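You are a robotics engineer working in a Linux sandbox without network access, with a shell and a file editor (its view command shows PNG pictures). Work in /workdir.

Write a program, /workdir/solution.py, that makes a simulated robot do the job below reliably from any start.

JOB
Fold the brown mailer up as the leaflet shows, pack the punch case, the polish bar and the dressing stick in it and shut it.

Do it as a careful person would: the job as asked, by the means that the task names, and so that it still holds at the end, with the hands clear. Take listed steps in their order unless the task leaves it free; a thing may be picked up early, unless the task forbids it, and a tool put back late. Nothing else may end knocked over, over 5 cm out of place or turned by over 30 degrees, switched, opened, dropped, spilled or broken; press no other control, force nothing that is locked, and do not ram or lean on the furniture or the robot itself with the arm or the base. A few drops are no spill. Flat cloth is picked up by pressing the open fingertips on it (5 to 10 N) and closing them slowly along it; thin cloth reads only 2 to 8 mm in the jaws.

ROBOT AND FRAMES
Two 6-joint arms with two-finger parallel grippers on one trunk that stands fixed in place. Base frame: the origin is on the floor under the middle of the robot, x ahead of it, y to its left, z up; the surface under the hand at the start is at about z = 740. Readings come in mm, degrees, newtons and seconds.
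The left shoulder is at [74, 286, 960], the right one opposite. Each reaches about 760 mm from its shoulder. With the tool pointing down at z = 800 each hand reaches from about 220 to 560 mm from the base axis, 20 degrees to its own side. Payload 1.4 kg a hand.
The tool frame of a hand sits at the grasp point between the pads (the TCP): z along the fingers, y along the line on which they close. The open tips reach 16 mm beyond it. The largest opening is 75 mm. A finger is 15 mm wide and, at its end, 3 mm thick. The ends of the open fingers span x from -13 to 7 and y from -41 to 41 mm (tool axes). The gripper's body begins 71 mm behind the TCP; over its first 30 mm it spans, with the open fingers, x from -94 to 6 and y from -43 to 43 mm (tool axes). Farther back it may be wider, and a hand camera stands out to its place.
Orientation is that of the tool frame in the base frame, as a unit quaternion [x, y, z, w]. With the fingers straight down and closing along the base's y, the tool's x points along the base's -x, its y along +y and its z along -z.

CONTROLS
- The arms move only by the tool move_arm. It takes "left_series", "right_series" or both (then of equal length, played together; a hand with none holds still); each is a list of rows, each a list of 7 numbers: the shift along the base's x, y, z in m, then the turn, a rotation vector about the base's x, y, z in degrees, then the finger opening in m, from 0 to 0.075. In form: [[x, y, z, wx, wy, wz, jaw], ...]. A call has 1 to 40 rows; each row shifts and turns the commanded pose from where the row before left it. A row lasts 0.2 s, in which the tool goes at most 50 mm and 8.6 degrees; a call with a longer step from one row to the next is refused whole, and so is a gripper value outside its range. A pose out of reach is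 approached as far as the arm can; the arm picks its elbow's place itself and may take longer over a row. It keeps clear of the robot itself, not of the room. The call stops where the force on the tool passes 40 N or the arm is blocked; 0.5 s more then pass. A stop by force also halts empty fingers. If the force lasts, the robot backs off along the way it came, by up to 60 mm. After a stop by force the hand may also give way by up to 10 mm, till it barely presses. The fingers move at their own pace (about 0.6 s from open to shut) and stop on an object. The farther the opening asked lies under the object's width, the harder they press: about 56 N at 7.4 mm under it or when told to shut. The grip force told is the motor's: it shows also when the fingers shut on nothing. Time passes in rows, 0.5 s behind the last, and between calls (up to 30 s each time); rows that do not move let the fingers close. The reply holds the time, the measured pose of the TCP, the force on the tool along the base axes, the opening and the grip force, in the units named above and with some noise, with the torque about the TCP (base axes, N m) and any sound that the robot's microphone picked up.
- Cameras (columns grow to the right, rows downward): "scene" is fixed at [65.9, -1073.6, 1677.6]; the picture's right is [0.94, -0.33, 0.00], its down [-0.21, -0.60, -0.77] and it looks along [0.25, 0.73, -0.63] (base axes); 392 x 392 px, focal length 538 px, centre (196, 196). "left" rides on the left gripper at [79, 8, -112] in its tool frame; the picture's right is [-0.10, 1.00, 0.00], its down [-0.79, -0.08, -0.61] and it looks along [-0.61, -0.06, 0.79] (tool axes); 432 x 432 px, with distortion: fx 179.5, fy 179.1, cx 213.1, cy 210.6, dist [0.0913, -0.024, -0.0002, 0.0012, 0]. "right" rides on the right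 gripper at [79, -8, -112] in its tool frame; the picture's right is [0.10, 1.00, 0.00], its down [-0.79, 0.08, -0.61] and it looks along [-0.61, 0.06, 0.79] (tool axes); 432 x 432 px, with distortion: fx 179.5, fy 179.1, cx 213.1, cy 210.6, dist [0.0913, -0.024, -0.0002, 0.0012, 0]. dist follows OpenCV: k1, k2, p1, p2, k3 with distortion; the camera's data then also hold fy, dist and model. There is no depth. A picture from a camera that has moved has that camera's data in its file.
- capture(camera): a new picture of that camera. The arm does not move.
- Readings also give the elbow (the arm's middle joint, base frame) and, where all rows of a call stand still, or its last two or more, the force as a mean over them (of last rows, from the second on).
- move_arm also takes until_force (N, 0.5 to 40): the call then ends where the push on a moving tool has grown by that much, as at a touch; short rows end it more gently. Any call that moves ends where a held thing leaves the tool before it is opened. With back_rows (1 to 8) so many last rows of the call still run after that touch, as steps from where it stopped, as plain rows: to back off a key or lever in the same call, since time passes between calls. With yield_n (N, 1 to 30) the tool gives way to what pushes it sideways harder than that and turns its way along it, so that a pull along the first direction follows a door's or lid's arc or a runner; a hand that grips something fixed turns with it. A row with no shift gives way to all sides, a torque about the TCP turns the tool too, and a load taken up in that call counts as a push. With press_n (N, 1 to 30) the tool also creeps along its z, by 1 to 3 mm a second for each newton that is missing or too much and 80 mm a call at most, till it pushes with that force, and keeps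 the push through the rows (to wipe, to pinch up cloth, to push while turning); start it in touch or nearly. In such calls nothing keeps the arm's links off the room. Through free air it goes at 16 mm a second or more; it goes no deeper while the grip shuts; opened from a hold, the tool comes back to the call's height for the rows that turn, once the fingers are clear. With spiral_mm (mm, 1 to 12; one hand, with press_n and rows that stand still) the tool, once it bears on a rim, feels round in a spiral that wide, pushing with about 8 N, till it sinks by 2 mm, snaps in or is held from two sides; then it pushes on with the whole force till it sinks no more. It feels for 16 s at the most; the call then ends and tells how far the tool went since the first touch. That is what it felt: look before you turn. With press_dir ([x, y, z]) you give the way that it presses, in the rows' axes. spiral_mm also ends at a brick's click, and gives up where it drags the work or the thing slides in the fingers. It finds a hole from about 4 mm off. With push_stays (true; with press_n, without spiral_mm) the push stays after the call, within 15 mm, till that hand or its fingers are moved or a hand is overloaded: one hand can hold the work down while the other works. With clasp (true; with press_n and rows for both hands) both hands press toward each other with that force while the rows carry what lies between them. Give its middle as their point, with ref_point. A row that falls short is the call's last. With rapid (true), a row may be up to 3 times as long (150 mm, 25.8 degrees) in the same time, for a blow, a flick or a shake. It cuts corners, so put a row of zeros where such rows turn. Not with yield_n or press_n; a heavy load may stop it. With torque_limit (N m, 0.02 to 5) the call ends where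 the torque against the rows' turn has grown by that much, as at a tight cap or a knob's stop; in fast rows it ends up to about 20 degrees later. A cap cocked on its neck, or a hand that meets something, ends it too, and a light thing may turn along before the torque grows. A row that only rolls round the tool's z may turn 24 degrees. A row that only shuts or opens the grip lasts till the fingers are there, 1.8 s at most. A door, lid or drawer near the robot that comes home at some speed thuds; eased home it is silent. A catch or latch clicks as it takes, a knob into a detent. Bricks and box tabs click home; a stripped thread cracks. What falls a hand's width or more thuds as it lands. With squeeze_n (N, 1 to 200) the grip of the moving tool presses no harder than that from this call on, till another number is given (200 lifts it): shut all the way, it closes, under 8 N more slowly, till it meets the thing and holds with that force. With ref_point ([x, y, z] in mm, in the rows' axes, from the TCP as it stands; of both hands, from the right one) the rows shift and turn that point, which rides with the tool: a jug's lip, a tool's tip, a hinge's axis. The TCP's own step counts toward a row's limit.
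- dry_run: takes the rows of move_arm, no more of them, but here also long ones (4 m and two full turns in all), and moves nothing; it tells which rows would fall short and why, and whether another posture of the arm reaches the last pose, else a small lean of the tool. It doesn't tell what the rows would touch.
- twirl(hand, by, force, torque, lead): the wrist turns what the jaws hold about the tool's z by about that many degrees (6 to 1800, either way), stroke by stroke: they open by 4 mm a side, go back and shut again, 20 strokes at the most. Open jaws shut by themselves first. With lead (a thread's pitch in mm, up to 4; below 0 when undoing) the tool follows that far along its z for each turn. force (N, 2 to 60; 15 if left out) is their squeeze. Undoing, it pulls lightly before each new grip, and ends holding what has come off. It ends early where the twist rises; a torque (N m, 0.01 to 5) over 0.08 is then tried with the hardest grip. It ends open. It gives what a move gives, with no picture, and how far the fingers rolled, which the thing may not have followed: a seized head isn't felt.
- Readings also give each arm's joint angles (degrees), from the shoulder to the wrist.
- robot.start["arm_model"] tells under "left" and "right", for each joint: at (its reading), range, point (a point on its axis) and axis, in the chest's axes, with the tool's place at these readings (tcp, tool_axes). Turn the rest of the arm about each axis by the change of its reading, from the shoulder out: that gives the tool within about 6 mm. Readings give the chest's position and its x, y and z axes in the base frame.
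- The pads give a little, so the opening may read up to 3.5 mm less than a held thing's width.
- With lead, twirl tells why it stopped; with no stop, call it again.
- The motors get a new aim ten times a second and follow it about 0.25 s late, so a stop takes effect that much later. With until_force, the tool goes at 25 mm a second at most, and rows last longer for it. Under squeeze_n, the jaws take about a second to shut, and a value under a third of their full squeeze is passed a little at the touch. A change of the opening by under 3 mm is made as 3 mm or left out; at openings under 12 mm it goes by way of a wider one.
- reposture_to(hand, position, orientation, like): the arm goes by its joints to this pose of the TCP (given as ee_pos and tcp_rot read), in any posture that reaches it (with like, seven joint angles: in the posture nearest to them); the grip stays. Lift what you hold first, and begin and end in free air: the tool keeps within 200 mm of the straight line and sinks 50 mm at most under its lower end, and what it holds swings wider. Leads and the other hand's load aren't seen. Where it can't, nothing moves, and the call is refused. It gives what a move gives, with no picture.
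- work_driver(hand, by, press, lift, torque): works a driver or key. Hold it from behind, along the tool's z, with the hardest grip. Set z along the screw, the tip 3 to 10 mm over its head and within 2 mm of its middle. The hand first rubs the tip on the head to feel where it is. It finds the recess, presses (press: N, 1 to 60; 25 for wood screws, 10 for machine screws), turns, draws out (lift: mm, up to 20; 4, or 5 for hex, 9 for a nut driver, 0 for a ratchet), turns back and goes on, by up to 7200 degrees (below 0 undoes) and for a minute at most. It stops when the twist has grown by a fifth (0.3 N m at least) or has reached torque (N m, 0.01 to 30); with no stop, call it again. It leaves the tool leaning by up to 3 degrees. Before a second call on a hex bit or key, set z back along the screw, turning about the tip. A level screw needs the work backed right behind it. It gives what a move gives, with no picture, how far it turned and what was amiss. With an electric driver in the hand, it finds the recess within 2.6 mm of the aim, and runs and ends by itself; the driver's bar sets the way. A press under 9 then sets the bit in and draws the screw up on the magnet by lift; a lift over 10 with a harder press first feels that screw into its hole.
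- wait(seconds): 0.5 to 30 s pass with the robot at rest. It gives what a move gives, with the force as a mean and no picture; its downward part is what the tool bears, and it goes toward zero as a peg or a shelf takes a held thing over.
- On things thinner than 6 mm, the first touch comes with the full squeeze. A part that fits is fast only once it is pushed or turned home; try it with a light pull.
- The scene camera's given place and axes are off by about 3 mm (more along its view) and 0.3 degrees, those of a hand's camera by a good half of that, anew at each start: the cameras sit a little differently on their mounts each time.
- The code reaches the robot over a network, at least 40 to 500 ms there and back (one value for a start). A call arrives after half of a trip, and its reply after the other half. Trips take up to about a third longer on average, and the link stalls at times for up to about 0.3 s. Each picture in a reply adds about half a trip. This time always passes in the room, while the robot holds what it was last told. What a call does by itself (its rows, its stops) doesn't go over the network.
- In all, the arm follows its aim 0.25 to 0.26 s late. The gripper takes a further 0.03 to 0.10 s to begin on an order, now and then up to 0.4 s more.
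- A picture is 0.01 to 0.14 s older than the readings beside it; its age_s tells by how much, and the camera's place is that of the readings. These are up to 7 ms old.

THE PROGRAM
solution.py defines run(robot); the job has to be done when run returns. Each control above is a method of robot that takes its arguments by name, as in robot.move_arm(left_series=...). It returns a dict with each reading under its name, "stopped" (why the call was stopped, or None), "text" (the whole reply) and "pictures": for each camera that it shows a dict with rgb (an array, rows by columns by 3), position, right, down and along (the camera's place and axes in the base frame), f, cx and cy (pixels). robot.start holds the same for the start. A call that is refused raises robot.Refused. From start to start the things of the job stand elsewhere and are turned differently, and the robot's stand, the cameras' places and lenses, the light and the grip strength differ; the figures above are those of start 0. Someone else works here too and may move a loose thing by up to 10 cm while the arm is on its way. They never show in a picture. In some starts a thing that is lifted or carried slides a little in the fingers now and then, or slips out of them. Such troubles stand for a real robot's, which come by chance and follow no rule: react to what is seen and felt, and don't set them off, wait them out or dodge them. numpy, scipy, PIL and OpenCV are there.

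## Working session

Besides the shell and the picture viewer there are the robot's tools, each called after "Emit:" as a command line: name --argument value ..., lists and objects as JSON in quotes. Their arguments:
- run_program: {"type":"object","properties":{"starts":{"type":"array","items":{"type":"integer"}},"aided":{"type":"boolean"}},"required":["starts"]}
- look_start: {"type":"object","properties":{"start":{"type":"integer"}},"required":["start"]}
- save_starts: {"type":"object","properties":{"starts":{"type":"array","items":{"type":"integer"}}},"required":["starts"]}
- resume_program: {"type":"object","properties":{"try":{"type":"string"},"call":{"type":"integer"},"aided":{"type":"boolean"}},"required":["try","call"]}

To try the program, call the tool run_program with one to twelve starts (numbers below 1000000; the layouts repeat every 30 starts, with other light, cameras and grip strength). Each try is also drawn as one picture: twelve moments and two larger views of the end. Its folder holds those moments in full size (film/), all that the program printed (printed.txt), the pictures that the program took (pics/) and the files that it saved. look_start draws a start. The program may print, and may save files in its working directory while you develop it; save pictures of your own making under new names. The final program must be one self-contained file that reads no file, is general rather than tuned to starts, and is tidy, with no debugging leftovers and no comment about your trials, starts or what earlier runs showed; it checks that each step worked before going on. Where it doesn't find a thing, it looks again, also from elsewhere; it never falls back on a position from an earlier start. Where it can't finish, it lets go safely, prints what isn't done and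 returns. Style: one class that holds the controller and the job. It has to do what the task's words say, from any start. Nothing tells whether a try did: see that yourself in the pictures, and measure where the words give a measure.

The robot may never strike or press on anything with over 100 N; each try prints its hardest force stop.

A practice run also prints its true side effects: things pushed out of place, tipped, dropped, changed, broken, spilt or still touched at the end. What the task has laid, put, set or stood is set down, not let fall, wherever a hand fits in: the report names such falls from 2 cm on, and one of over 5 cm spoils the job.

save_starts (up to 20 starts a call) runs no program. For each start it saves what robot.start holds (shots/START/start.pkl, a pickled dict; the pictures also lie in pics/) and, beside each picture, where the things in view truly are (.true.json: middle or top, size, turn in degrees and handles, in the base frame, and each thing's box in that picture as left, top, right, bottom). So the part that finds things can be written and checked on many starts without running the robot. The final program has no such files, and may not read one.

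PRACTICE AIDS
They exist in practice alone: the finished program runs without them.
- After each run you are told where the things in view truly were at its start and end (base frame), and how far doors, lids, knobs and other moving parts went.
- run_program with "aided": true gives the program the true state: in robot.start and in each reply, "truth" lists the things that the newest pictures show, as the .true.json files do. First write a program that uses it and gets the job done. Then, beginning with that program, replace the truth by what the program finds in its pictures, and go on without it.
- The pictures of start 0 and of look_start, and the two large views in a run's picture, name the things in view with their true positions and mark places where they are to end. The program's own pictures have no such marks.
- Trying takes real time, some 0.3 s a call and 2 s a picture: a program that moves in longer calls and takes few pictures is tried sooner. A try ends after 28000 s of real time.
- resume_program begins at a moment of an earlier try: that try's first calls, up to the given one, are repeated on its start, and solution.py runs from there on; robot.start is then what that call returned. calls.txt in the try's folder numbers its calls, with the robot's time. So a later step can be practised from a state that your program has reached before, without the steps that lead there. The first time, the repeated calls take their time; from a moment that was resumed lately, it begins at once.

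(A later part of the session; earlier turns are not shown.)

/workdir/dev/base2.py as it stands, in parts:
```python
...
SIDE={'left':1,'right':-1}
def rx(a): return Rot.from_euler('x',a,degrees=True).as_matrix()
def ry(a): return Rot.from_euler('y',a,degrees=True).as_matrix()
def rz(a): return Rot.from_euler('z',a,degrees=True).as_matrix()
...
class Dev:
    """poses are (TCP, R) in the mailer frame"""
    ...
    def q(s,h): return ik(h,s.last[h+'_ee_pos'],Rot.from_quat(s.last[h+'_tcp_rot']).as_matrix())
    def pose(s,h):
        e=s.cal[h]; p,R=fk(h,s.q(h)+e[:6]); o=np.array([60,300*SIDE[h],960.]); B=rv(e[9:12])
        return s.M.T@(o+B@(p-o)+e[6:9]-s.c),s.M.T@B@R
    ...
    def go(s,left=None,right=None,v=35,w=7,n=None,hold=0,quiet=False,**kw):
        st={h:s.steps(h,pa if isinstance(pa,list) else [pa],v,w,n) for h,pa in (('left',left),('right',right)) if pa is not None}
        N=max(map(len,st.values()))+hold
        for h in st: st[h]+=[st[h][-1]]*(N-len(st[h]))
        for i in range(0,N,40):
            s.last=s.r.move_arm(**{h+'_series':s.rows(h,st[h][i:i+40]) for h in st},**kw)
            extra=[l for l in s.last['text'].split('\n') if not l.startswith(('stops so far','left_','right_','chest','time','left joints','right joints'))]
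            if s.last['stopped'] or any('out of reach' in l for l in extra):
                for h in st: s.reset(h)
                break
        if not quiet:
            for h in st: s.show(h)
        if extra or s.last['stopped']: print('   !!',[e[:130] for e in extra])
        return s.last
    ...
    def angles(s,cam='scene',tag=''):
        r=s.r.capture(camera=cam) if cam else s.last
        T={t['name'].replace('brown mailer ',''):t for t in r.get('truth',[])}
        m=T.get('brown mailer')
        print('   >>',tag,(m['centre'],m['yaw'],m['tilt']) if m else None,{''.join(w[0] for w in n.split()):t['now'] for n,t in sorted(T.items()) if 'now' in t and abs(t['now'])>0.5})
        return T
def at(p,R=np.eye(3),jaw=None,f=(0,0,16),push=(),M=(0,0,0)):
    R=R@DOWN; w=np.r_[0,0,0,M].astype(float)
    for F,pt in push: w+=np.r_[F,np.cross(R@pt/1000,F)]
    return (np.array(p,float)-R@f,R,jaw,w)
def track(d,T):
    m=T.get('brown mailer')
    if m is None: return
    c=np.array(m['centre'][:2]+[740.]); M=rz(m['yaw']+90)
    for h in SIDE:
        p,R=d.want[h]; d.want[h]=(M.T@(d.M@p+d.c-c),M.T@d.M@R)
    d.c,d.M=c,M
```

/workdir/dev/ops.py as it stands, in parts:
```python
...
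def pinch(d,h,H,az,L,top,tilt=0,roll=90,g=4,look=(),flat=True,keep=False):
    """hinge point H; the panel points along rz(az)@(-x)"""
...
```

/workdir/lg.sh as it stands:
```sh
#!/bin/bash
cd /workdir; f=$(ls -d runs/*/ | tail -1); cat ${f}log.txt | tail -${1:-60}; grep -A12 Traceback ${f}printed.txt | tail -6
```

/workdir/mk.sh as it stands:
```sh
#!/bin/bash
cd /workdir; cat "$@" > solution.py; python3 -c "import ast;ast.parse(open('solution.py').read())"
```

Emit:
run_program --starts '[27]' --aided true

```text
start 27: the program crashed; ended at 79 s after 44 calls; force stops 0; side effects: parcel left dust is still touched; picture: runs/032_start27/film.png
truly, at the start (base frame, mm): brown mailer middle [372.0, 45.0, 741.0], turned -89.0 degrees; punch case middle [620.0, 321.0, 748.0], turned 93.0 degrees; brown mailer inside top [376.0, 45.0, 743.0], turned -89.0 degrees; polish bar middle [560.0, -230.0, 748.0], turned 149.0 degrees; dressing stick middle [361.0, -315.0, 748.0], turned -6.0 degrees; brown mailer right inner wall middle [376.0, -169.0, 741.0], turned to 0.0 degrees (shut 90.0, open 0.0); brown mailer right wall top middle [375.0, -130.0, 741.0], turned to 0.0 degrees (shut 90.0, open 0.0); brown mailer right outer wall middle [375.0, -90.0, 741.0], turned to -0.0 degrees (shut 90.0, open 0.0); brown mailer left front ear middle [276.0, 165.0, 741.0], turned to -0.0 degrees (shut 90.0, open 0.0); brown mailer left outer wall middle [370.0, 180.0, 741.0], turned to -0.0 degrees (shut 90.0, open 0.0); brown mailer right back ear middle [469.0, -75.0, 741.0], turned to 0.0 degrees (shut 90.0, open 0.0); brown mailer front wall middle [277.0, 43.0, 741.0], turned to -0.0 degrees (shut 90.0, open 0.0); brown mailer right front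 ear middle [280.0, -78.0, 741.0], turned to -0.0 degrees (shut 90.0, open 0.0); brown mailer left wall top middle [370.0, 220.0, 741.0], turned to 0.0 degrees (shut 90.0, open 0.0); brown mailer left inner wall middle [369.0, 259.0, 741.0], turned to 0.0 degrees (shut 90.0, open 0.0); brown mailer left back ear middle [465.0, 168.0, 741.0], turned to 0.0 degrees (shut 90.0, open 0.0)
truly, at the end (base frame, mm): brown mailer middle [387.0, 13.0, 742.0], turned -79.0 degrees; punch case middle [620.0, 321.0, 748.0], turned 93.0 degrees; brown mailer inside top [391.0, 13.0, 743.0], turned -79.0 degrees; polish bar middle [560.0, -230.0, 748.0], turned 149.0 degrees; dressing stick middle [361.0, -315.0, 748.0], turned -6.0 degrees; brown mailer left lid wing middle [462.0, 139.0, 864.0], turned to 33.7 degrees (shut 90.0, open 0.0); brown mailer front wall middle [293.0, -5.0, 742.0], turned to 0.5 degrees (shut 90.0, open 0.0); brown mailer back wall middle [462.0, 27.0, 773.0], turned to 60.2 degrees (shut 90.0, open 0.0); brown mailer left back ear middle [439.0, 146.0, 772.0], turned to 0.1 degrees (shut 90.0, open 0.0); brown mailer right outer wall middle [412.0, -120.0, 742.0], turned to 0.1 degrees (shut 90.0, open 0.0); brown mailer right front ear middle [317.0, -124.0, 742.0], turned to 0.9 degrees (shut 90.0, open 0.0); brown mailer right back ear middle [485.0, -92.0, 772.0], turned to -1.4 degrees (shut 90.0, open 0.0); brown mailer lid middle [497.0, 33.0, 860.0], turned to 12.6 degrees (shut 90.0, open 0.0); brown mailer right wall top middle [419.0, -159.0, 742.0], turned to 0.1 degrees (shut 90.0, open 0.0); brown mailer left outer wall middle [362.0, 145.0, 742.0], turned to 0.1 degrees (shut 90.0, open 0.0); brown mailer left front ear middle [272.0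, 115.0, 742.0], turned to 0.0 degrees (shut 90.0, open 0.0)
truly, parts that move: brown mailer right inner wall turns from 90 (shut) to 0 (open) degrees: 0 at the start, -0.1 to 0 on the way, -0.1 at the end; brown mailer right wall top turns from 90 (shut) to 0 (open) degrees: 0 at the start, 0 to 0.2 on the way, 0.1 at the end; brown mailer right outer wall turns from 90 (shut) to 0 (open) degrees: -0 at the start, -0 to 0.9 on the way, 0.1 at the end; brown mailer left front ear turns from 90 (shut) to 0 (open) degrees: -0 at the start, -0 to -0 on the way, 0 at the end; brown mailer left outer wall turns from 90 (shut) to 0 (open) degrees: -0 at the start, -0.5 to 0.1 on the way, 0.1 at the end; brown mailer right back ear turns from 90 (shut) to 0 (open) degrees: 0 at the start, -8.7 to 0 on the way, -1.4 at the end; brown mailer front wall turns from 90 (shut) to 0 (open) degrees: -0 at the start, -0 to 2.8 on the way, 0.5 at the end; brown mailer right front ear turns from 90 (shut) to 0 (open) degrees: -0 at the start, -0 to 1.2 on the way, 0.9 at the end
Traceback (most recent call last):
  File "solution.py", line 181, in run
    back_wall(d)
    ~~~~~~~~~^^^
  File "solution.py", line 174, in back_wall
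    d.go(left=[W(t,th,F=1) for t in np.linspace(a,b,7)[1:]]); d.angles(h,b); a=b
    ~~~~^^^^^^^^^^^^^^^^^^^^^^^^^^^^^^^^^^^^^^^^^^^^^^^^^^^^
  File "solution.py", line 84, in go
    s.last=s.r.move_arm(**{h+'_series':s.rows(h,st[h][i:i+40]) for h in st},**kw)
           ~~~~~~~~~~~~^^^^^^^^^^^^^^^^^^^^^^^^^^^^^^^^^^^^^^^^^^^^^^^^^^^^^^^^^^
Refused: row 1 steps farther than a row can; nothing moved
```

```bash
cd /workdir && ./lg.sh 36
```

```text
t8.8 r tip[ 42.  -27.4  -0.5] err[ 4.3 -1.9 -2.5] [-0.  -0.4  0.1] F[-6.0, 1.2, 7.1] jaw 75.1 
   >> drag ([399.0, 29.0, 741.0], -89.0, 0) {}
t15.7 r tip[ 13.4 -12.1  -0.6] err[ 2.5 -2.8 -2.6] [-0.2 -0.1  0. ] F[-6.5, -0.9, 7.0] jaw 75.1 
   >> drag ([408.0, 23.0, 741.0], -90.0, 0) {}
t27.6 r tip[  94.6 -119.6    5.4] err[-0.8 -1.5 -0.7] [-0.3 -0.1 -0.4] F[-11.7, -6.6, 1.7] jaw 75.1 settled 3
t36.2 r tip[  97.2 -119.5   -3.9] err[ 1.6 -1.3 -1.9] [-0.7 -0.7 -0.4] F[-1.2, 0.4, 17.1] jaw 63.9 
t40.2 r tip[  95.4 -117.3    2.6] err[ 0.2  0.6 -1.9] [ 0.3 -0.1 -0.2] F[-0.5, 0.3, 14.5] jaw 63.6 
t43.6 r tip[  75.6 -117.5   28.7] err[-0.6  0.4 -3.9] [ 0.6  0.5 -0.1] F[2.6, -0.3, 12.3] jaw 63.2 
   >> 61 ([409.0, 23.0, 742.0], -89.0, 1) {'bw': 62.9, 'rbe': -8.7, 'row': 0.6}
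t48.7 l tip[108.9 129.5 127.2] err[-1.5  2.1  0.9] [ 0.1 -0.1  0.2] F[-4.3, 0.1, 0.6] jaw 70.0 
   >>  ([409.0, 23.0, 742.0], -89.0, 1) {'bw': 62.9, 'rbe': -8.7, 'row': 0.6}
t52.9 l tip[102.4 122.6 129.3] err[-0.1  2.8 -1.5] [0.2 0.2 0.9] F[1.8, 0.6, -0.5] jaw 2.0 
   >> grip ([407.0, 24.0, 743.0], -88.0, 1) {'bw': 52.9, 'llw': 39.5, 'l': 6.5, 'rbe': -2.4, 'rfe': 1.2, 'row': 0.9}
   >> unpinch ([406.0, 23.0, 743.0], -88.0, 1) {'bw': 52.6, 'llw': 39.4, 'l': 6.6, 'rbe': -1.5, 'rfe': 1.2, 'row': 0.9}
   >> away ([406.0, 23.0, 743.0], -88.0, 1) {'bw': 52.5, 'llw': 39.3, 'l': 6.6, 'rbe': -1.5, 'rfe': 1.2, 'row': 0.8}
   >> held ([407.0, 22.0, 742.0], -89.0, 0) {'bw': 56.2, 'fw': 0.8, 'llw': 40.4, 'l': 2.1, 'rbe': -1.5, 'rfe': 1.2, 'row': 0.8}
t68.3 l tip[ 67.1 126.7 137.1] err[ 0.9  6.8 -3.4] [0.7 0.  0.9] F[9.8, 3.3, -2.7] jaw 2.0 
   >> 90 ([401.0, 24.0, 741.0], -86.0, 0) {'bw': 72.7, 'fw': 0.8, 'llw': 39.9, 'l': -10.9, 'rbe': -1.5, 'rfe': 1.2}
t70.9 l tip[ 42.9 128.4 137. ] err[12.5  8.4  5.9] [ 1.8 -4.2  0.6] F[8.7, 2.3, 4.2] jaw 2.0 
   >> 120 ([399.0, 25.0, 741.0], -85.0, 0) {'bw': 81.7, 'fw': 0.8, 'llw': 38.8, 'l': -13.6, 'rbe': -1.5, 'rfe': 1.2}
t73.9 l tip[ 50.5 132.5 141.6] err[0. 0. 0.] [0. 0. 0.] F[0.6, 1.2, -0.3] jaw 2.0 
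   !! ['stopped in row 6 (left hand): the arm was blocked; the commanded pose is now the measured one']
   >> 137 ([397.0, 27.0, 744.0], -84.0, 2) {'bw': 68.4, 'fw': 2.0, 'llw': 38.0, 'l': 3.2, 'rbe': -1.5, 'rfe': 1.2}
t77.6 l tip[ 43.9 128.8 128.3] err[0. 0. 0.] [0. 0. 0.] F[0.5, 1.0, 1.7] jaw 2.0 
   !! ['stopped in row 9 (left hand): the arm was blocked; the commanded pose is now the measured one']
   >> 147 ([387.0, 13.0, 741.0], -79.0, 0) {'bw': 60.2, 'llw': 33.7, 'l': 12.6, 'rbe': -1.4, 'rfe': 0.9}
    ~~~~~~~~~^^^
  File "solution.py", line 174, in back_wall
    d.go(left=[W(t,th,F=1) for t in np.linspace(a,b,7)[1:]]); d.angles(h,b); a=b
    ~~~~^^^^^^^^^^^^^^^^^^^^^^^^^^^^^^^^^^^^^^^^^^^^^^^^^^^^
  File "solution.py", line 84, in go
    s.last=s.r.move_arm(**{h+'_series':s.rows(h,st[h][i:i+40]) for h in st},**kw)
```

```bash
cd /workdir && ls runs/032_start27/film; python3 mont.py 032 film last=4 k=4 s=0.9 o=v/b.png; python3 mont.py 032 left last=4 k=4 s=0.82; python3 - <<'E'
import cv2,numpy as np
a=cv2.imread('/workdir/v/a.png'); b=cv2.imread('/workdir/v/b.png'); b=cv2.resize(b,(a.shape[1],int(b.shape[0]*a.shape[1]/b.shape[1]))); cv2.imwrite('/workdir/v/a.png',np.vstack([b,a]))
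E
```

```text
00_0s.png
01_6s.png
02_12s.png
03_24s.png
04_30s.png
05_36s.png
06_44s.png
07_49s.png
08_55s.png
09_68s.png
10_74s.png
11_79s.png
runs/032_start27 (360, 2304, 3)
runs/032_start27 (354, 1416, 3)
```

View /workdir/v/a.png

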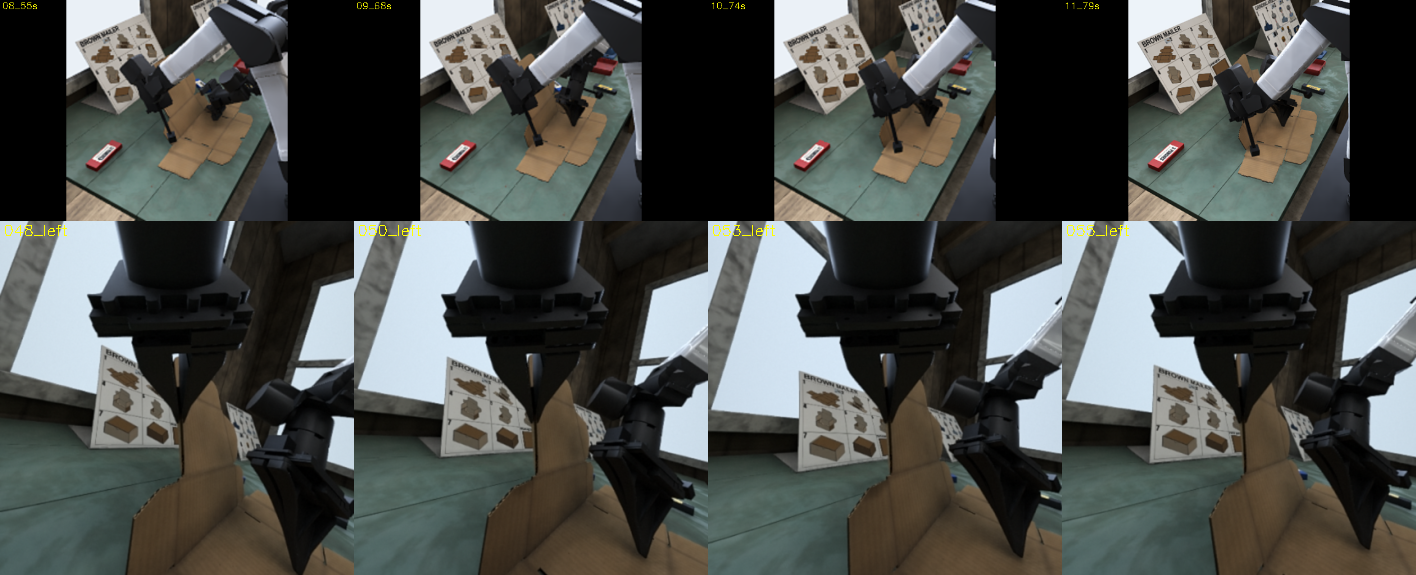

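```bash
cd /workdir
cat >> dev/ops.py <<'E'
def side_wall(d,h,crease=True,fin=200):
    s=SIDE[h]
    if crease:
        d.go(**{h:at([0,s*215,120],np.eye(3),75)},quiet=True)
        P=pinch(d,h,(0,s*180),-s*90,69.3,33,5*s,roll=90*s)
        d.go(**{h:[P(15,25),P(50,0)]},quiet=True); d.angles(h)
    un=lambda a:np.array([0,s*np.cos(np.radians(a)),np.sin(np.radians(a))])
    def pt(a,b,c,r=50): return np.array([0,s*98,1.5])+75.3*un(a)+6.7*un(a+b)+r*un(a+b+c)-1.5*un(a+b+c+90)
    def B(p,t,j,F=(0,0,0)): f=(0,-s*j/2,16); return at(p,ry(-10)@rx(-s*t),j,f,[(np.array(F),f)])
    k=0.0035; Mc=lambda c:k*(0.4*c+8); go=lambda p,**k:d.go(**{h:p},**k)
    go([B([0,s*270,60],50,0),B([0,s*262,8],50,0)],quiet=True); go(B([0,s*238,5],50,0),v=8); d.angles(h)
    seq=[(3,2,22),(15,5,28),(30,7,33),(45,9,37),(65,9,37),(80,9,37)]
    go([B(pt(*q)-4*un(sum(q)+90),50,0,un(sum(q)+90)*Mc(q[0])/0.12) for q in seq],v=12); d.angles(h,'up')
    def pin(b,c,a=88,zA=35):
        p=pt(a,b,c); dw=abs(p[1]-s*101); dz=np.clip(p[2]-zA,0,np.sqrt(max(75**2-dw**2,0)))
        return B(p,np.degrees(np.arctan2(dz,dw)),np.hypot(dz,dw),un(a+b+c+90)*Mc(c)/0.05*[1,0,1])
    go(B(pt(80,9,37)-2*un(216),50,75,un(216)*1.2),hold=2,quiet=True)
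    for part in ([(12,45),(14,60),(15,75)],[(15,90),(15,105)],[(25,112),(38,112)],[(55,110),(75,105)]):
        r=go([pin(*q) for q in part],n=3,squeeze_n=fin); d.angles(h,part[-1])
    r=go((None,None,0),hold=3); d.angles(h,'sq')
E
cat > dev/e17.py <<'E'
def run(robot):
    d=Dev(robot); track(d,d.angles('scene'))
    d.go(left=(d.want['left'][0]+[0,0,130],None),quiet=True)
    G=lambda a,r,j=None,N=0:at(np.array([-59,45,1.5])+ry(a-90)@[0,0,r],ry(a-90)@rx(-30)@rz(-90),j,(-1,0,16),[([0,0,-N],(-1,0,16))])
    d.go(left=[G(72,120,50),G(72,45)],quiet=True); d.go(left=G(72,45,0),hold=3,squeeze_n=200); d.go(left=[G(80,45),G(91,45,N=8)]); track(d,d.angles('left'))
    side_wall(d,'right')
    h='right'; p,R=d.want[h]
    d.go(right=(p,R,40,np.zeros(6)),hold=3); d.angles('right','open'); d.go(right=(p+[0,0,100],R)); d.angles('right')
    d.go(left=G(91,45),hold=1); d.go(left=G(91,45,60),hold=3); d.go(left=G(91,130)); d.angles('right');d.angles()
E
python3 - <<'E'
s=open('/workdir/dev/base2.py').read()
s=s.replace("[e[:130] for e in extra]","[e[:170] for e in extra]")
open('/workdir/dev/base2.py','w').write(s)
E
./mk.sh dev/base2.py dev/ops.py dev/e17.py
```

```text
(no output)
```

Emit:
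resume_program --try "028_start27" --call 109 --aided true

```text
start 27: the program ran to its end; ended at 267 s after 47 calls; force stops 1, the hardest at 40 N; side effects: none; picture: runs/033_start27/film.png
truly, at the start (base frame, mm): brown mailer middle [372.0, 45.0, 741.0], turned -89.0 degrees; punch case middle [620.0, 321.0, 748.0], turned 93.0 degrees; brown mailer inside top [376.0, 45.0, 743.0], turned -89.0 degrees; polish bar middle [560.0, -230.0, 748.0], turned 149.0 degrees; dressing stick middle [361.0, -315.0, 748.0], turned -6.0 degrees; brown mailer right inner wall middle [376.0, -169.0, 741.0], turned to 0.0 degrees (shut 90.0, open 0.0); brown mailer right wall top middle [375.0, -130.0, 741.0], turned to 0.0 degrees (shut 90.0, open 0.0); brown mailer right outer wall middle [375.0, -90.0, 741.0], turned to -0.0 degrees (shut 90.0, open 0.0); brown mailer left front ear middle [276.0, 165.0, 741.0], turned to -0.0 degrees (shut 90.0, open 0.0); brown mailer left outer wall middle [370.0, 180.0, 741.0], turned to -0.0 degrees (shut 90.0, open 0.0); brown mailer right back ear middle [469.0, -75.0, 741.0], turned to 0.0 degrees (shut 90.0, open 0.0); brown mailer front wall middle [277.0, 43.0, 741.0], turned to -0.0 degrees (shut 90.0, open 0.0); brown mailer right front ear middle [280.0, -78.0, 741.0], turned to -0.0 degrees (shut 90.0, open 0.0); brown mailer left wall top middle [370.0, 220.0, 741.0], turned to 0.0 degrees (shut 90.0, open 0.0); brown mailer left inner wall middle [369.0, 259.0, 741.0], turned to 0.0 degrees (shut 90.0, open 0.0); brown mailer left back ear middle [465.0, 168.0, 741.0], turned to 0.0 degrees (shut 90.0, open 0.0)
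truly, at the end (base frame, mm): brown mailer middle [438.0, 25.0, 742.0], turned -92.0 degrees; punch case middle [620.0, 321.0, 748.0], turned 93.0 degrees; brown mailer inside top [442.0, 25.0, 743.0], turned -92.0 degrees; polish bar middle [560.0, -230.0, 748.0], turned 149.0 degrees; dressing stick middle [361.0, -315.0, 748.0], turned -6.0 degrees; brown mailer right inner wall middle [433.0, -89.0, 821.0], turned to 64.3 degrees (shut 90.0, open 0.0); brown mailer right wall top middle [431.0, -120.0, 801.0], turned to 38.5 degrees (shut 90.0, open 0.0); brown mailer right front ear middle [389.0, -70.0, 783.0], turned to 84.9 degrees (shut 90.0, open 0.0); brown mailer right outer wall middle [432.0, -97.0, 770.0], turned to 49.9 degrees (shut 90.0, open 0.0); brown mailer front wall middle [368.0, 28.0, 776.0], turned to 72.4 degrees (shut 90.0, open 0.0); brown mailer left front ear middle [373.0, 149.0, 775.0], turned to 0.9 degrees (shut 90.0, open 0.0); brown mailer left outer wall middle [443.0, 160.0, 742.0], turned to -0.0 degrees (shut 90.0, open 0.0); brown mailer right back ear middle [526.0, -100.0, 742.0], turned to 1.0 degrees (shut 90.0, open 0.0); brown mailer left wall top middle [445.0, 200.0, 742.0], turned to 0.6 degrees (shut 90.0, open 0.0); brown mailer back wall middle [533.0, 21.0, 742.0], turned to -0.0 degrees (shut 90.0, open 0.0); brown mailer left back ear middle [537.0, 142.0, 742.0], turned to 1.1 degrees (shut 90.0, open 0.0)
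truly, parts that move: brown mailer right inner wall turns from 90 (shut) to 0 (open) degrees: 0 at the start, -0.2 to 112.1 on the way, 64.3 at the end; brown mailer right wall top turns from 90 (shut) to 0 (open) degrees: 0 at the start, -1.2 to 70.5 on the way, 38.5 at the end; brown mailer right outer wall turns from 90 (shut) to 0 (open) degrees: -0 at the start, -0.7 to 90.3 on the way, 49.9 at the end; brown mailer left front ear turns from 90 (shut) to 0 (open) degrees: -0 at the start, -0 to 0.9 on the way, 0.9 at the end; brown mailer left outer wall turns from 90 (shut) to 0 (open) degrees: -0 at the start, -0.2 to 0.2 on the way, -0 at the end; brown mailer right back ear turns from 90 (shut) to 0 (open) degrees: 0 at the start, 0 to 1.1 on the way, 1 at the end; brown mailer front wall turns from 90 (shut) to 0 (open) degrees: -0 at the start, -0 to 92.1 on the way, 72.4 at the end; brown mailer right front ear turns from 90 (shut) to 0 (open) degrees: -0 at the start, -0 to 90 on the way, 84.9 at the end
```

```bash
cd /workdir && ./lg.sh 42 | sed "s/'l[bfw][et]': [0-9.]*, //g; s/'rbe': [0-9.]*, //"
```

```text
   >>  ([439.0, 41.0, 741.0], -92.0, 0) {'fw': 72.3, 'llw': 1.3, 'rfe': 84.9}
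   !! ['stopped in row 10 (left hand): the force on the tool passed its limit at 40 N (the readings are from after the stop); the commanded pose is now the measured one']
t196.5 l tip[-75.   49.   43.2] err[-2.2  3.1 -0.6] [0.1 0.2 0.1] F[-0.6, -0.6, -1.9] jaw 2.0 
t198.5 l tip[-64.7  52.3  35.2] err[ -6.1   6.1 -10.6] [ 1.3  1.2 -0.3] F[-5.6, 2.8, 4.0] jaw 2.0 
   >>  ([433.0, 38.0, 742.0], -92.0, 0) {'fw': 91.8, 'rfe': 84.8}
t209.1 r tip[   7.1 -220.9    6.4] err[ 0.1 -1.  -0.4] [ 0.  -0.1 -0.1] F[2.6, 0.5, -0.4] jaw 72.1 settled 3
t217.9 r tip[   4.9 -222.2   -2.7] err[-1.9 -2.  -1.4] [-1.3  0.3 -0.4] F[-0.4, 1.2, 17.5] jaw 66.6 
t221.8 r tip[   4.5 -219.3    3.2] err[-2.3  0.1 -1.8] [ 0.5  0.8 -0.3] F[-2.6, -1.8, 14.8] jaw 64.6 
t224.1 r tip[   4.6 -211.9   20. ] err[-2.2  1.7  0.1] [ 0.7  0.3 -0.4] F[-5.9, -3.7, 12.1] jaw 64.3 
   >> 33 ([433.0, 36.0, 742.0], -92.0, 0) {'fw': 91.8, 'rfe': 84.7, 'riw': 31.0, 'row': -0.6, 'rwt': 3.4}
   >> free ([433.0, 36.0, 742.0], -92.0, 0) {'fw': 91.9, 'rfe': 84.7, 'riw': 9.9, 'rwt': -0.6}
   >>  ([433.0, 37.0, 742.0], -92.0, 0) {'fw': 91.9, 'rfe': 84.7, 'riw': 9.9, 'rwt': -0.6}
t234.0 r tip[   0.3 -245.5    3. ] err[ 0.3 -7.3 -1.8] [-0.9  0.2 -0.6] F[-2.1, -5.0, 2.4] jaw 0.0 
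   >>  ([433.0, 38.0, 741.0], -92.0, 0) {'fw': 92.0, 'rfe': 84.7, 'riw': 8.6, 'rwt': -1.2}
t239.4 r tip[  0.2 -85.6 124.8] err[ 0.2  0.7 -1.2] [-0.   0.2 -0.2] F[5.2, -0.1, -0.2] jaw 0.0 
   >> up ([433.0, 40.0, 741.0], -92.0, 0) {'fw': 92.0, 'rfe': 89.4, 'riw': 21.4, 'row': 83.9, 'rwt': 7.3}
t244.3 r tip[  1.3 -79.   57.2] err[-3.  -3.8 -3.8] [-0.6  1.2 -0.2] F[-5.9, -0.9, 4.0] jaw 75.1 
   >> (15, 75) ([433.0, 40.0, 741.0], -92.0, 0) {'fw': 92.1, 'rfe': 90.0, 'riw': 31.7, 'row': 90.3, 'rwt': 51.7}
t246.9 r tip[  0.6 -78.3  50.3] err[-1.5 -0.8  2. ] [ 0.5  0.8 -0. ] F[1.7, -0.6, 3.0] jaw 53.4 
   >> (15, 105) ([434.0, 40.0, 741.0], -92.0, 0) {'fw': 91.2, 'rfe': 89.6, 'riw': 43.7, 'row': 89.8, 'rwt': 68.3}
t249.6 r tip[  1.7 -81.6  39.5] err[1.3 3.  1.7] [1.4 0.  0. ] F[-4.2, -2.8, 3.6] jaw 32.6 
   >> (38, 112) ([434.0, 40.0, 742.0], -92.0, 0) {'fw': 91.1, 'rfe': 89.5, 'riw': 74.8, 'row': 89.7, 'rwt': 70.5}
t253.3 r tip[  2.4 -92.4  36.2] err[0. 0. 0.] [0. 0. 0.] F[-0.4, 0.2, -0.3] jaw 8.5 
   !! ['stopped in row 6 (right hand): the held thing left the tool; the commanded pose is now the measured one']
   >> (75, 105) ([435.0, 39.0, 742.0], -92.0, 0) {'fw': 91.2, 'rfe': 89.6, 'riw': 112.0, 'row': 90.0, 'rwt': 68.0}
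t255.6 r tip[  2.4 -92.6  36. ] err[ 0.  -0.1 -0.2] [-0.1 -0.  -0. ] F[-0.6, 0.1, 0.2] jaw 8.5 
   >> sq ([435.0, 39.0, 742.0], -92.0, 0) {'fw': 91.2, 'rfe': 89.6, 'riw': 112.1, 'row': 90.0, 'rwt': 67.9}
t258.0 r tip[  2.9 -91.4  36. ] err[ 0.5  1.  -0.2] [0.1 0.  0. ] F[0.1, -0.5, 0.4] jaw 39.4 
   >> open ([435.0, 39.0, 742.0], -92.0, 0) {'fw': 91.2, 'rfe': 89.5, 'riw': 96.8, 'row': 88.5, 'rwt': 59.9}
t260.0 r tip[  3.1 -91.5 137.6] err[0.7 1.  1.4] [-0.1  0.1  0.1] F[-4.7, -2.8, -2.4] jaw 39.4 
   >>  ([435.0, 38.0, 742.0], -92.0, 0) {'fw': 91.4, 'rfe': 87.9, 'riw': 64.7, 'row': 50.8, 'rwt': 38.7}
t262.0 l tip[-56.3  43.6  51.4] err[ 1.8 -2.   5.3] [-0.8 -0.9 -0.4] F[-2.8, 2.2, -1.1] jaw 2.0 
t264.1 l tip[-52.1  40.5  55.3] err[ 5.8 -5.   9.1] [-1.5 -1.9 -0.5] F[-0.7, 0.6, -1.2] jaw 59.8 
t265.5 l tip[-46.4  39.8 142.4] err[ 9.8 -5.6 11.1] [-1.8 -2.7 -0.8] F[1.6, -0.6, -2.3] jaw 59.8 
   >>  ([438.0, 25.0, 742.0], -92.0, 0) {'fw': 72.4, 'rfe': 84.9, 'riw': 64.3, 'row': 49.9, 'rwt': 38.5}
   >>  ([438.0, 25.0, 742.0], -92.0, 0) {'fw': 72.4, 'rfe': 84.9, 'riw': 64.3, 'row': 49.9, 'rwt': 38.5}
```

```bash
cd /workdir
grep -n "255\.\|253\.\|256\." runs/033_start27/calls.txt
cat > dev/e18.py <<'E'
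def run(robot):
    d=Dev(robot); track(d,d.angles('right')); h='right'
    p,R=d.want[h]; f=(0,0,16)
    d.go(right=(p,R,0),hold=3,squeeze_n=10); d.angles(h)
    for N in (8,14,20,26):
        d.go(right=(p,R,0,np.array([0,0,-N,0,0,0.])),hold=2); d.angles(h,N)
    d.go(right=(d.pose(h)[0],R,0,np.zeros(6)),hold=1)
    d.go(right=(None,R,40),hold=3); d.angles('right','open'); d.go(right=(p+[0,0,100],R)); d.angles('right')
    p,R=d.want['left']
    d.go(left=(p,R,60),hold=3); d.go(left=(p+[0,0,100],R)); d.angles('right');d.angles()
E
./mk.sh dev/base2.py dev/ops.py dev/e18.py
```

```text
144:144 253.3 s move_arm
145:145 253.7 s capture
146:146 255.6 s move_arm
147:147 255.9 s capture
```

Emit:
resume_program --try "033_start27" --call 147 --aided true

```text
start 27: the program ran to its end; ended at 279 s after 20 calls; force stops 1, the hardest at 40 N; side effects: none; picture: runs/034_start27/film.png
truly, at the start (base frame, mm): brown mailer middle [372.0, 45.0, 741.0], turned -89.0 degrees; punch case middle [620.0, 321.0, 748.0], turned 93.0 degrees; brown mailer inside top [376.0, 45.0, 743.0], turned -89.0 degrees; polish bar middle [560.0, -230.0, 748.0], turned 149.0 degrees; dressing stick middle [361.0, -315.0, 748.0], turned -6.0 degrees; brown mailer right inner wall middle [376.0, -169.0, 741.0], turned to 0.0 degrees (shut 90.0, open 0.0); brown mailer right wall top middle [375.0, -130.0, 741.0], turned to 0.0 degrees (shut 90.0, open 0.0); brown mailer right outer wall middle [375.0, -90.0, 741.0], turned to -0.0 degrees (shut 90.0, open 0.0); brown mailer left front ear middle [276.0, 165.0, 741.0], turned to -0.0 degrees (shut 90.0, open 0.0); brown mailer left outer wall middle [370.0, 180.0, 741.0], turned to -0.0 degrees (shut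 90.0, open 0.0); brown mailer right back ear middle [469.0, -75.0, 741.0], turned to 0.0 degrees (shut 90.0, open 0.0); brown mailer front wall middle [277.0, 43.0, 741.0], turned to -0.0 degrees (shut 90.0, open 0.0); brown mailer right front ear middle [280.0, -78.0, 741.0], turned to -0.0 degrees (shut 90.0, open 0.0); brown mailer left wall top middle [370.0, 220.0, 741.0], turned to 0.0 degrees (shut 90.0, open 0.0); brown mailer left inner wall middle [369.0, 259.0, 741.0], turned to 0.0 degrees (shut 90.0, open 0.0); brown mailer left back ear middle [465.0, 168.0, 741.0], turned to 0.0 degrees (shut 90.0, open 0.0)
truly, at the end (base frame, mm): brown mailer middle [435.0, 36.0, 741.0], turned -93.0 degrees; punch case middle [620.0, 321.0, 748.0], turned 93.0 degrees; brown mailer inside top [439.0, 36.0, 743.0], turned -93.0 degrees; polish bar middle [560.0, -230.0, 748.0], turned 149.0 degrees; dressing stick middle [361.0, -315.0, 748.0], turned -6.0 degrees; brown mailer right inner wall middle [429.0, -75.0, 819.0], turned to 67.5 degrees (shut 90.0, open 0.0); brown mailer right wall top middle [427.0, -108.0, 802.0], turned to 38.7 degrees (shut 90.0, open 0.0); brown mailer right front ear middle [385.0, -58.0, 783.0], turned to 84.9 degrees (shut 90.0, open 0.0); brown mailer right outer wall middle [428.0, -85.0, 770.0], turned to 50.7 degrees (shut 90.0, open 0.0); brown mailer left front ear middle [372.0, 161.0, 775.0], turned to 0.9 degrees (shut 90.0, open 0.0); brown mailer front wall middle [365.0, 40.0, 776.0], turned to 72.4 degrees (shut 90.0, open 0.0); brown mailer left outer wall middle [442.0, 171.0, 742.0], turned to 0.3 degrees (shut 90.0, open 0.0); brown mailer right back ear middle [522.0, -90.0, 742.0], turned to 1.0 degrees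 (shut 90.0, open 0.0); brown mailer left wall top middle [444.0, 211.0, 742.0], turned to 0.6 degrees (shut 90.0, open 0.0); brown mailer back wall middle [530.0, 31.0, 742.0], turned to 0.0 degrees (shut 90.0, open 0.0); brown mailer left inner wall middle [446.0, 250.0, 743.0], turned to 0.2 degrees (shut 90.0, open 0.0)
truly, parts that move: brown mailer right inner wall turns from 90 (shut) to 0 (open) degrees: 0 at the start, -0.2 to 112.7 on the way, 67.5 at the end; brown mailer right wall top turns from 90 (shut) to 0 (open) degrees: 0 at the start, -1.2 to 70.5 on the way, 38.7 at the end; brown mailer right outer wall turns from 90 (shut) to 0 (open) degrees: -0 at the start, -0.7 to 90.3 on the way, 50.7 at the end; brown mailer left front ear turns from 90 (shut) to 0 (open) degrees: -0 at the start, -0 to 0.9 on the way, 0.9 at the end; brown mailer left outer wall turns from 90 (shut) to 0 (open) degrees: -0 at the start, -0.2 to 0.4 on the way, 0.3 at the end; brown mailer right back ear turns from 90 (shut) to 0 (open) degrees: 0 at the start, 0 to 1.1 on the way, 1 at the end; brown mailer front wall turns from 90 (shut) to 0 (open) degrees: -0 at the start, -0 to 92.1 on the way, 72.4 at the end; brown mailer right front ear turns from 90 (shut) to 0 (open) degrees: -0 at the start, -0 to 90 on the way, 84.9 at the end
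```

```bash
cd /workdir && ./lg.sh 42 | sed "s/'l[bfw][et]': [0-9.]*, //g; s/'rbe': [0-9.]*, //"
```

```text
   >>  ([435.0, 39.0, 742.0], -92.0, 0) {'fw': 91.2, 'rfe': 89.6, 'riw': 112.1, 'row': 90.0, 'rwt': 67.9}
t258.3 r tip[  0.6 -95.2  35.9] err[-0.  0.  0.] [ 0. -0. -0.] F[1.1, -0.8, -0.2] jaw 8.8 
   >>  ([435.0, 39.0, 742.0], -92.0, 0) {'fw': 91.2, 'rfe': 89.6, 'riw': 112.2, 'row': 90.0, 'rwt': 67.8}
t260.5 r tip[ -0.2 -95.4  34.6] err[-0.8 -0.1 -1.3] [-0.1  0.1 -0. ] F[0.5, -0.3, 7.9] jaw 8.8 
   >> 8 ([435.0, 39.0, 742.0], -92.0, 0) {'fw': 91.1, 'rfe': 89.6, 'riw': 112.2, 'row': 90.0, 'rwt': 67.7}
t262.6 r tip[ -0.4 -96.2  33.6] err[-1.  -0.9 -2.3] [-0.2  0.2 -0. ] F[1.6, 1.5, 12.9] jaw 8.8 
   >> 14 ([435.0, 39.0, 742.0], -92.0, 0) {'fw': 91.1, 'rfe': 89.6, 'riw': 112.2, 'row': 90.0, 'rwt': 67.7}
t264.9 r tip[ -0.4 -97.1  32.1] err[-0.9 -1.8 -3.8] [-0.5  0.2 -0.1] F[0.9, 0.9, 17.4] jaw 8.8 
   >> 20 ([435.0, 39.0, 742.0], -92.0, 0) {'fw': 91.1, 'rfe': 89.6, 'riw': 112.2, 'row': 90.0, 'rwt': 67.7}
t267.1 r tip[  -4. -100.   12.] err[ -4.5  -4.4 -23.9] [-1.2  0.7 -0.6] F[1.7, 1.9, 15.1] jaw 9.2 
   >> 26 ([435.0, 38.0, 742.0], -93.0, 0) {'fw': 91.1, 'rfe': 89.6, 'riw': 112.6, 'row': 90.1, 'rwt': 67.3}
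t269.9 r tip[ -1.2 -98.   11.6] err[ 2.5  1.7 -0.4] [-0.1 -0.5 -0.5] F[-0.7, 0.2, 2.4] jaw 9.2 
t271.8 r tip[ -0.9 -97.5  11.4] err[ 2.8  2.1 -0.6] [ 0.1 -0.5 -0.5] F[1.2, 0.7, 0.8] jaw 40.1 
   >> open ([435.0, 38.0, 742.0], -93.0, 0) {'fw': 91.2, 'rfe': 89.5, 'riw': 104.6, 'row': 89.2, 'rwt': 61.1}
t274.0 r tip[ -0.1 -95.7 136.8] err[-0.7 -0.5  0.9] [0.2 0.  0.1] F[-1.8, -1.5, -1.8] jaw 40.1 
   >>  ([434.0, 36.0, 742.0], -93.0, 0) {'fw': 91.2, 'rfe': 87.8, 'riw': 67.5, 'row': 51.1, 'rwt': 38.7}
t276.5 l tip[-60.1  54.   36.2] err[ 0.1 -0.9  0.3] [-0.1 -0.1  0. ] F[0.1, 1.2, 1.2] jaw 59.8 
t278.0 l tip[-58.   53.  135.2] err[ 2.2 -1.9 -0.7] [-0.1  0.1  0.1] F[-1.6, 0.5, -1.8] jaw 59.8 
   >>  ([435.0, 36.0, 741.0], -93.0, 0) {'fw': 72.4, 'rfe': 84.9, 'riw': 67.5, 'row': 50.7, 'rwt': 38.7}
   >>  ([435.0, 36.0, 741.0], -93.0, 0) {'fw': 72.4, 'rfe': 84.9, 'riw': 67.5, 'row': 50.7, 'rwt': 38.7}
```

```bash
cd /workdir
cat > dev/e19.py <<'E'
def run(robot):
    d=Dev(robot); track(d,d.angles('right')); h='right'
    G=lambda x,z,l,j=None,N=0:at([x,-95,z],ry(-l),j,(0,0,16),[([0,0,-N],(6,0,-71))])
    d.go(right=G(0,36,10,16),hold=2); d.go(right=G(25,25,35),n=8); d.angles(h)
    d.go(right=G(25,12,35),n=3,hold=1); d.angles(h)
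    for z,N in ((8,4),(7,10)):
        d.go(right=G(25,z,35,None,N),hold=2); d.angles(h,N)
    d.go(right=G(25,7,35,0,10),hold=4,squeeze_n=12); d.angles(h,'sq')
    for N in (16,22):
        d.go(right=G(25,6,35,None,N),hold=2); d.angles(h,N)
    d.go(right=G(25,10,35),hold=1)
    d.go(right=G(25,10,35,40),hold=3); d.angles('right','open'); d.go(right=G(-20,110,30)); d.angles('right')
    p,R=d.want['left']
    d.go(left=(p,R,60),hold=3); d.go(left=(p+[0,0,100],R)); d.angles('right');d.angles()
E
./mk.sh dev/base2.py dev/ops.py dev/e19.py
```

```text
(no output)
```

Emit:
resume_program --try "033_start27" --call 147 --aided true

```text
start 27: the program ran to its end; ended at 287 s after 25 calls; force stops 0; side effects: none; picture: runs/035_start27/film.png
truly, at the start (base frame, mm): brown mailer middle [372.0, 45.0, 741.0], turned -89.0 degrees; punch case middle [620.0, 321.0, 748.0], turned 93.0 degrees; brown mailer inside top [376.0, 45.0, 743.0], turned -89.0 degrees; polish bar middle [560.0, -230.0, 748.0], turned 149.0 degrees; dressing stick middle [361.0, -315.0, 748.0], turned -6.0 degrees; brown mailer right inner wall middle [376.0, -169.0, 741.0], turned to 0.0 degrees (shut 90.0, open 0.0); brown mailer right wall top middle [375.0, -130.0, 741.0], turned to 0.0 degrees (shut 90.0, open 0.0); brown mailer right outer wall middle [375.0, -90.0, 741.0], turned to -0.0 degrees (shut 90.0, open 0.0); brown mailer left front ear middle [276.0, 165.0, 741.0], turned to -0.0 degrees (shut 90.0, open 0.0); brown mailer left outer wall middle [370.0, 180.0, 741.0], turned to -0.0 degrees (shut 90.0, open 0.0); brown mailer right back ear middle [469.0, -75.0, 741.0], turned to 0.0 degrees (shut 90.0, open 0.0); brown mailer front wall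 middle [277.0, 43.0, 741.0], turned to -0.0 degrees (shut 90.0, open 0.0); brown mailer right front ear middle [280.0, -78.0, 741.0], turned to -0.0 degrees (shut 90.0, open 0.0); brown mailer left wall top middle [370.0, 220.0, 741.0], turned to 0.0 degrees (shut 90.0, open 0.0); brown mailer left inner wall middle [369.0, 259.0, 741.0], turned to 0.0 degrees (shut 90.0, open 0.0); brown mailer left back ear middle [465.0, 168.0, 741.0], turned to 0.0 degrees (shut 90.0, open 0.0)
truly, at the end (base frame, mm): brown mailer middle [436.0, 37.0, 742.0], turned -93.0 degrees; punch case middle [620.0, 321.0, 748.0], turned 93.0 degrees; brown mailer inside top [440.0, 37.0, 743.0], turned -93.0 degrees; polish bar middle [560.0, -230.0, 748.0], turned 149.0 degrees; dressing stick middle [361.0, -315.0, 748.0], turned -6.0 degrees; brown mailer right inner wall middle [431.0, -74.0, 819.0], turned to 65.6 degrees (shut 90.0, open 0.0); brown mailer right front ear middle [387.0, -58.0, 783.0], turned to 84.9 degrees (shut 90.0, open 0.0); brown mailer right wall top middle [429.0, -107.0, 802.0], turned to 40.4 degrees (shut 90.0, open 0.0); brown mailer right outer wall middle [430.0, -84.0, 770.0], turned to 50.9 degrees (shut 90.0, open 0.0); brown mailer left front ear middle [373.0, 162.0, 775.0], turned to 0.9 degrees (shut 90.0, open 0.0); brown mailer front wall middle [366.0, 41.0, 776.0], turned to 72.4 degrees (shut 90.0, open 0.0); brown mailer left outer wall middle [442.0, 172.0, 742.0], turned to 0.3 degrees (shut 90.0, open 0.0); brown mailer right back ear middle [524.0, -88.0, 742.0], turned to 1.0 degrees (shut 90.0, open 0.0); brown mailer left wall top middle [444.0, 212.0, 742.0], turned to 0.6 degrees (shut 90.0, open 0.0); brown mailer back wall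 middle [531.0, 33.0, 742.0], turned to -0.1 degrees (shut 90.0, open 0.0); brown mailer left inner wall middle [446.0, 251.0, 743.0], turned to 0.2 degrees (shut 90.0, open 0.0)
truly, parts that move: brown mailer right inner wall turns from 90 (shut) to 0 (open) degrees: 0 at the start, 0 to 112.1 on the way, 65.6 at the end; brown mailer right wall top turns from 90 (shut) to 0 (open) degrees: 0 at the start, 0 to 71.1 on the way, 40.4 at the end; brown mailer right outer wall turns from 90 (shut) to 0 (open) degrees: -0 at the start, -0 to 90.3 on the way, 50.9 at the end; brown mailer left front ear turns from 90 (shut) to 0 (open) degrees: -0 at the start, -0 to 0.9 on the way, 0.9 at the end; brown mailer left outer wall turns from 90 (shut) to 0 (open) degrees: -0 at the start, -0 to 0.5 on the way, 0.3 at the end; brown mailer right back ear turns from 90 (shut) to 0 (open) degrees: 0 at the start, 0 to 1 on the way, 1 at the end; brown mailer front wall turns from 90 (shut) to 0 (open) degrees: -0 at the start, -0 to 91.4 on the way, 72.4 at the end; brown mailer right front ear turns from 90 (shut) to 0 (open) degrees: -0 at the start, -0 to 90 on the way, 84.9 at the end
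```

```bash
cd /workdir && ./lg.sh 42 | sed "s/'l[bfw][et]': [0-9.]*, //g; s/'rbe': [0-9.]*, //"
```

```text
   >>  ([435.0, 39.0, 742.0], -92.0, 0) {'fw': 91.2, 'rfe': 89.6, 'riw': 112.1, 'row': 90.0, 'rwt': 67.9}
t258.1 r tip[  0.7 -93.1  36.4] err[0.6 1.9 0.4] [ 0.2 -0.2 -0.3] F[-3.0, -2.3, 0.1] jaw 15.6 
t260.6 r tip[ 20.3 -93.3  23.6] err[-4.4  1.6 -1.3] [-0.   1.1  0.5] F[2.1, 3.0, -1.4] jaw 15.6 
   >>  ([437.0, 39.0, 742.0], -92.0, 0) {'fw': 91.0, 'rfe': 89.6, 'riw': 110.8, 'row': 89.8, 'rwt': 62.5}
t262.8 r tip[ 24.  -94.   15.6] err[-1.1  1.   3.5] [ 0.  -0.4  0.5] F[-1.8, -0.9, 3.2] jaw 15.6 
   >>  ([437.0, 39.0, 742.0], -92.0, 0) {'fw': 91.0, 'rfe': 89.6, 'riw': 110.2, 'row': 89.8, 'rwt': 64.0}
t264.8 r tip[ 23.3 -94.   13.3] err[-1.7  0.9  5.4] [-0.1  0.1  0.5] F[-3.3, -2.2, 7.8] jaw 15.6 
   >> 4 ([437.0, 39.0, 742.0], -92.0, 0) {'fw': 91.1, 'rfe': 89.5, 'riw': 104.4, 'row': 89.7, 'rwt': 70.2}
t267.0 r tip[ 22.6 -94.2  12.3] err[-2.4  0.8  5.3] [-0.3  0.2  0.4] F[-2.2, -1.6, 14.7] jaw 15.6 
   >> 10 ([437.0, 39.0, 742.0], -92.0, 0) {'fw': 91.1, 'rfe': 89.5, 'riw': 103.6, 'row': 89.6, 'rwt': 71.1}
t269.5 r tip[ 22.7 -94.6  12.3] err[-2.3  0.5  5.3] [-0.5  0.2  0.5] F[-2.7, -2.7, 15.6] jaw 14.3 
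   >> sq ([437.0, 39.0, 742.0], -92.0, 0) {'fw': 91.0, 'rfe': 89.6, 'riw': 105.3, 'row': 90.0, 'rwt': 70.0}
t271.7 r tip[ 21.5 -94.2  11.1] err[-3.4  0.8  5.1] [-0.6  0.3  0.5] F[-2.2, -2.7, 20.4] jaw 13.3 
   >> 16 ([437.0, 39.0, 742.0], -92.0, 0) {'fw': 91.0, 'rfe': 90.0, 'riw': 106.7, 'row': 90.3, 'rwt': 69.2}
t273.9 r tip[ 20.9 -95.5   9.2] err[-3.9 -0.4  3.3] [-0.7  0.5  0.4] F[-3.3, -3.0, 26.9] jaw 13.3 
   >> 22 ([437.0, 39.0, 742.0], -92.0, 0) {'fw': 91.0, 'rfe': 90.0, 'riw': 107.0, 'row': 90.3, 'rwt': 69.1}
t277.0 r tip[ 23.3 -94.4  14.7] err[-1.7  0.7  4.7] [-0.5 -0.1  0. ] F[-2.0, -2.4, 1.3] jaw 8.5 
t278.9 r tip[ 25.2 -89.2  16.7] err[0.1 5.7 6.6] [ 0.5 -0.6  0.3] F[-0.7, -1.0, 1.5] jaw 39.8 
   >> open ([437.0, 40.0, 742.0], -92.0, 0) {'fw': 91.0, 'rfe': 89.5, 'riw': 99.4, 'row': 88.8, 'rwt': 61.3}
t281.1 r tip[-17.9 -90.9 111.1] err[2.  4.1 1. ] [ 0.2 -0.4 -0.1] F[-0.8, -1.3, -1.7] jaw 39.4 
   >>  ([436.0, 37.0, 742.0], -93.0, 1) {'fw': 91.4, 'rfe': 88.0, 'riw': 65.7, 'row': 51.3, 'rwt': 40.4}
t283.9 l tip[-60.8  55.3  35.5] err[-0.6  0.4 -0.4] [0.1 0.1 0.1] F[-1.4, 0.8, 0.0] jaw 59.8 
t285.3 l tip[-59.1  56.7 134.3] err[ 1.1  1.8 -1.6] [0.  0.1 0.2] F[-0.3, 0.6, -2.9] jaw 59.8 
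   >>  ([436.0, 37.0, 742.0], -93.0, 0) {'fw': 72.4, 'rfe': 84.9, 'riw': 65.6, 'row': 50.9, 'rwt': 40.4}
   >>  ([436.0, 37.0, 742.0], -93.0, 0) {'fw': 72.4, 'rfe': 84.9, 'riw': 65.6, 'row': 50.9, 'rwt': 40.4}
```

```bash
cd /workdir && cat > dev/e20.py <<'E'
def run(robot):
    d=Dev(robot); track(d,d.angles('left')); h='left'
    p,R=d.want['left']
    d.go(left=(p,R,60),hold=3); d.go(left=(p+[0,0,100],R)); d.angles('right','fw free')
    d.go(left=at([10,40,60],rz(90-20),0)); 
    d.go(left=at([20,-10,25],rz(-90)@ry(-25),75)); d.angles('left')
    d.go(left=at([45,-25,15],rz(-100)@ry(-35),75)); d.angles('left')
E
sed -i '/rz(90-20)/d' dev/e20.py; ./mk.sh dev/base2.py dev/ops.py dev/e20.py
```

```text
(no output)
```

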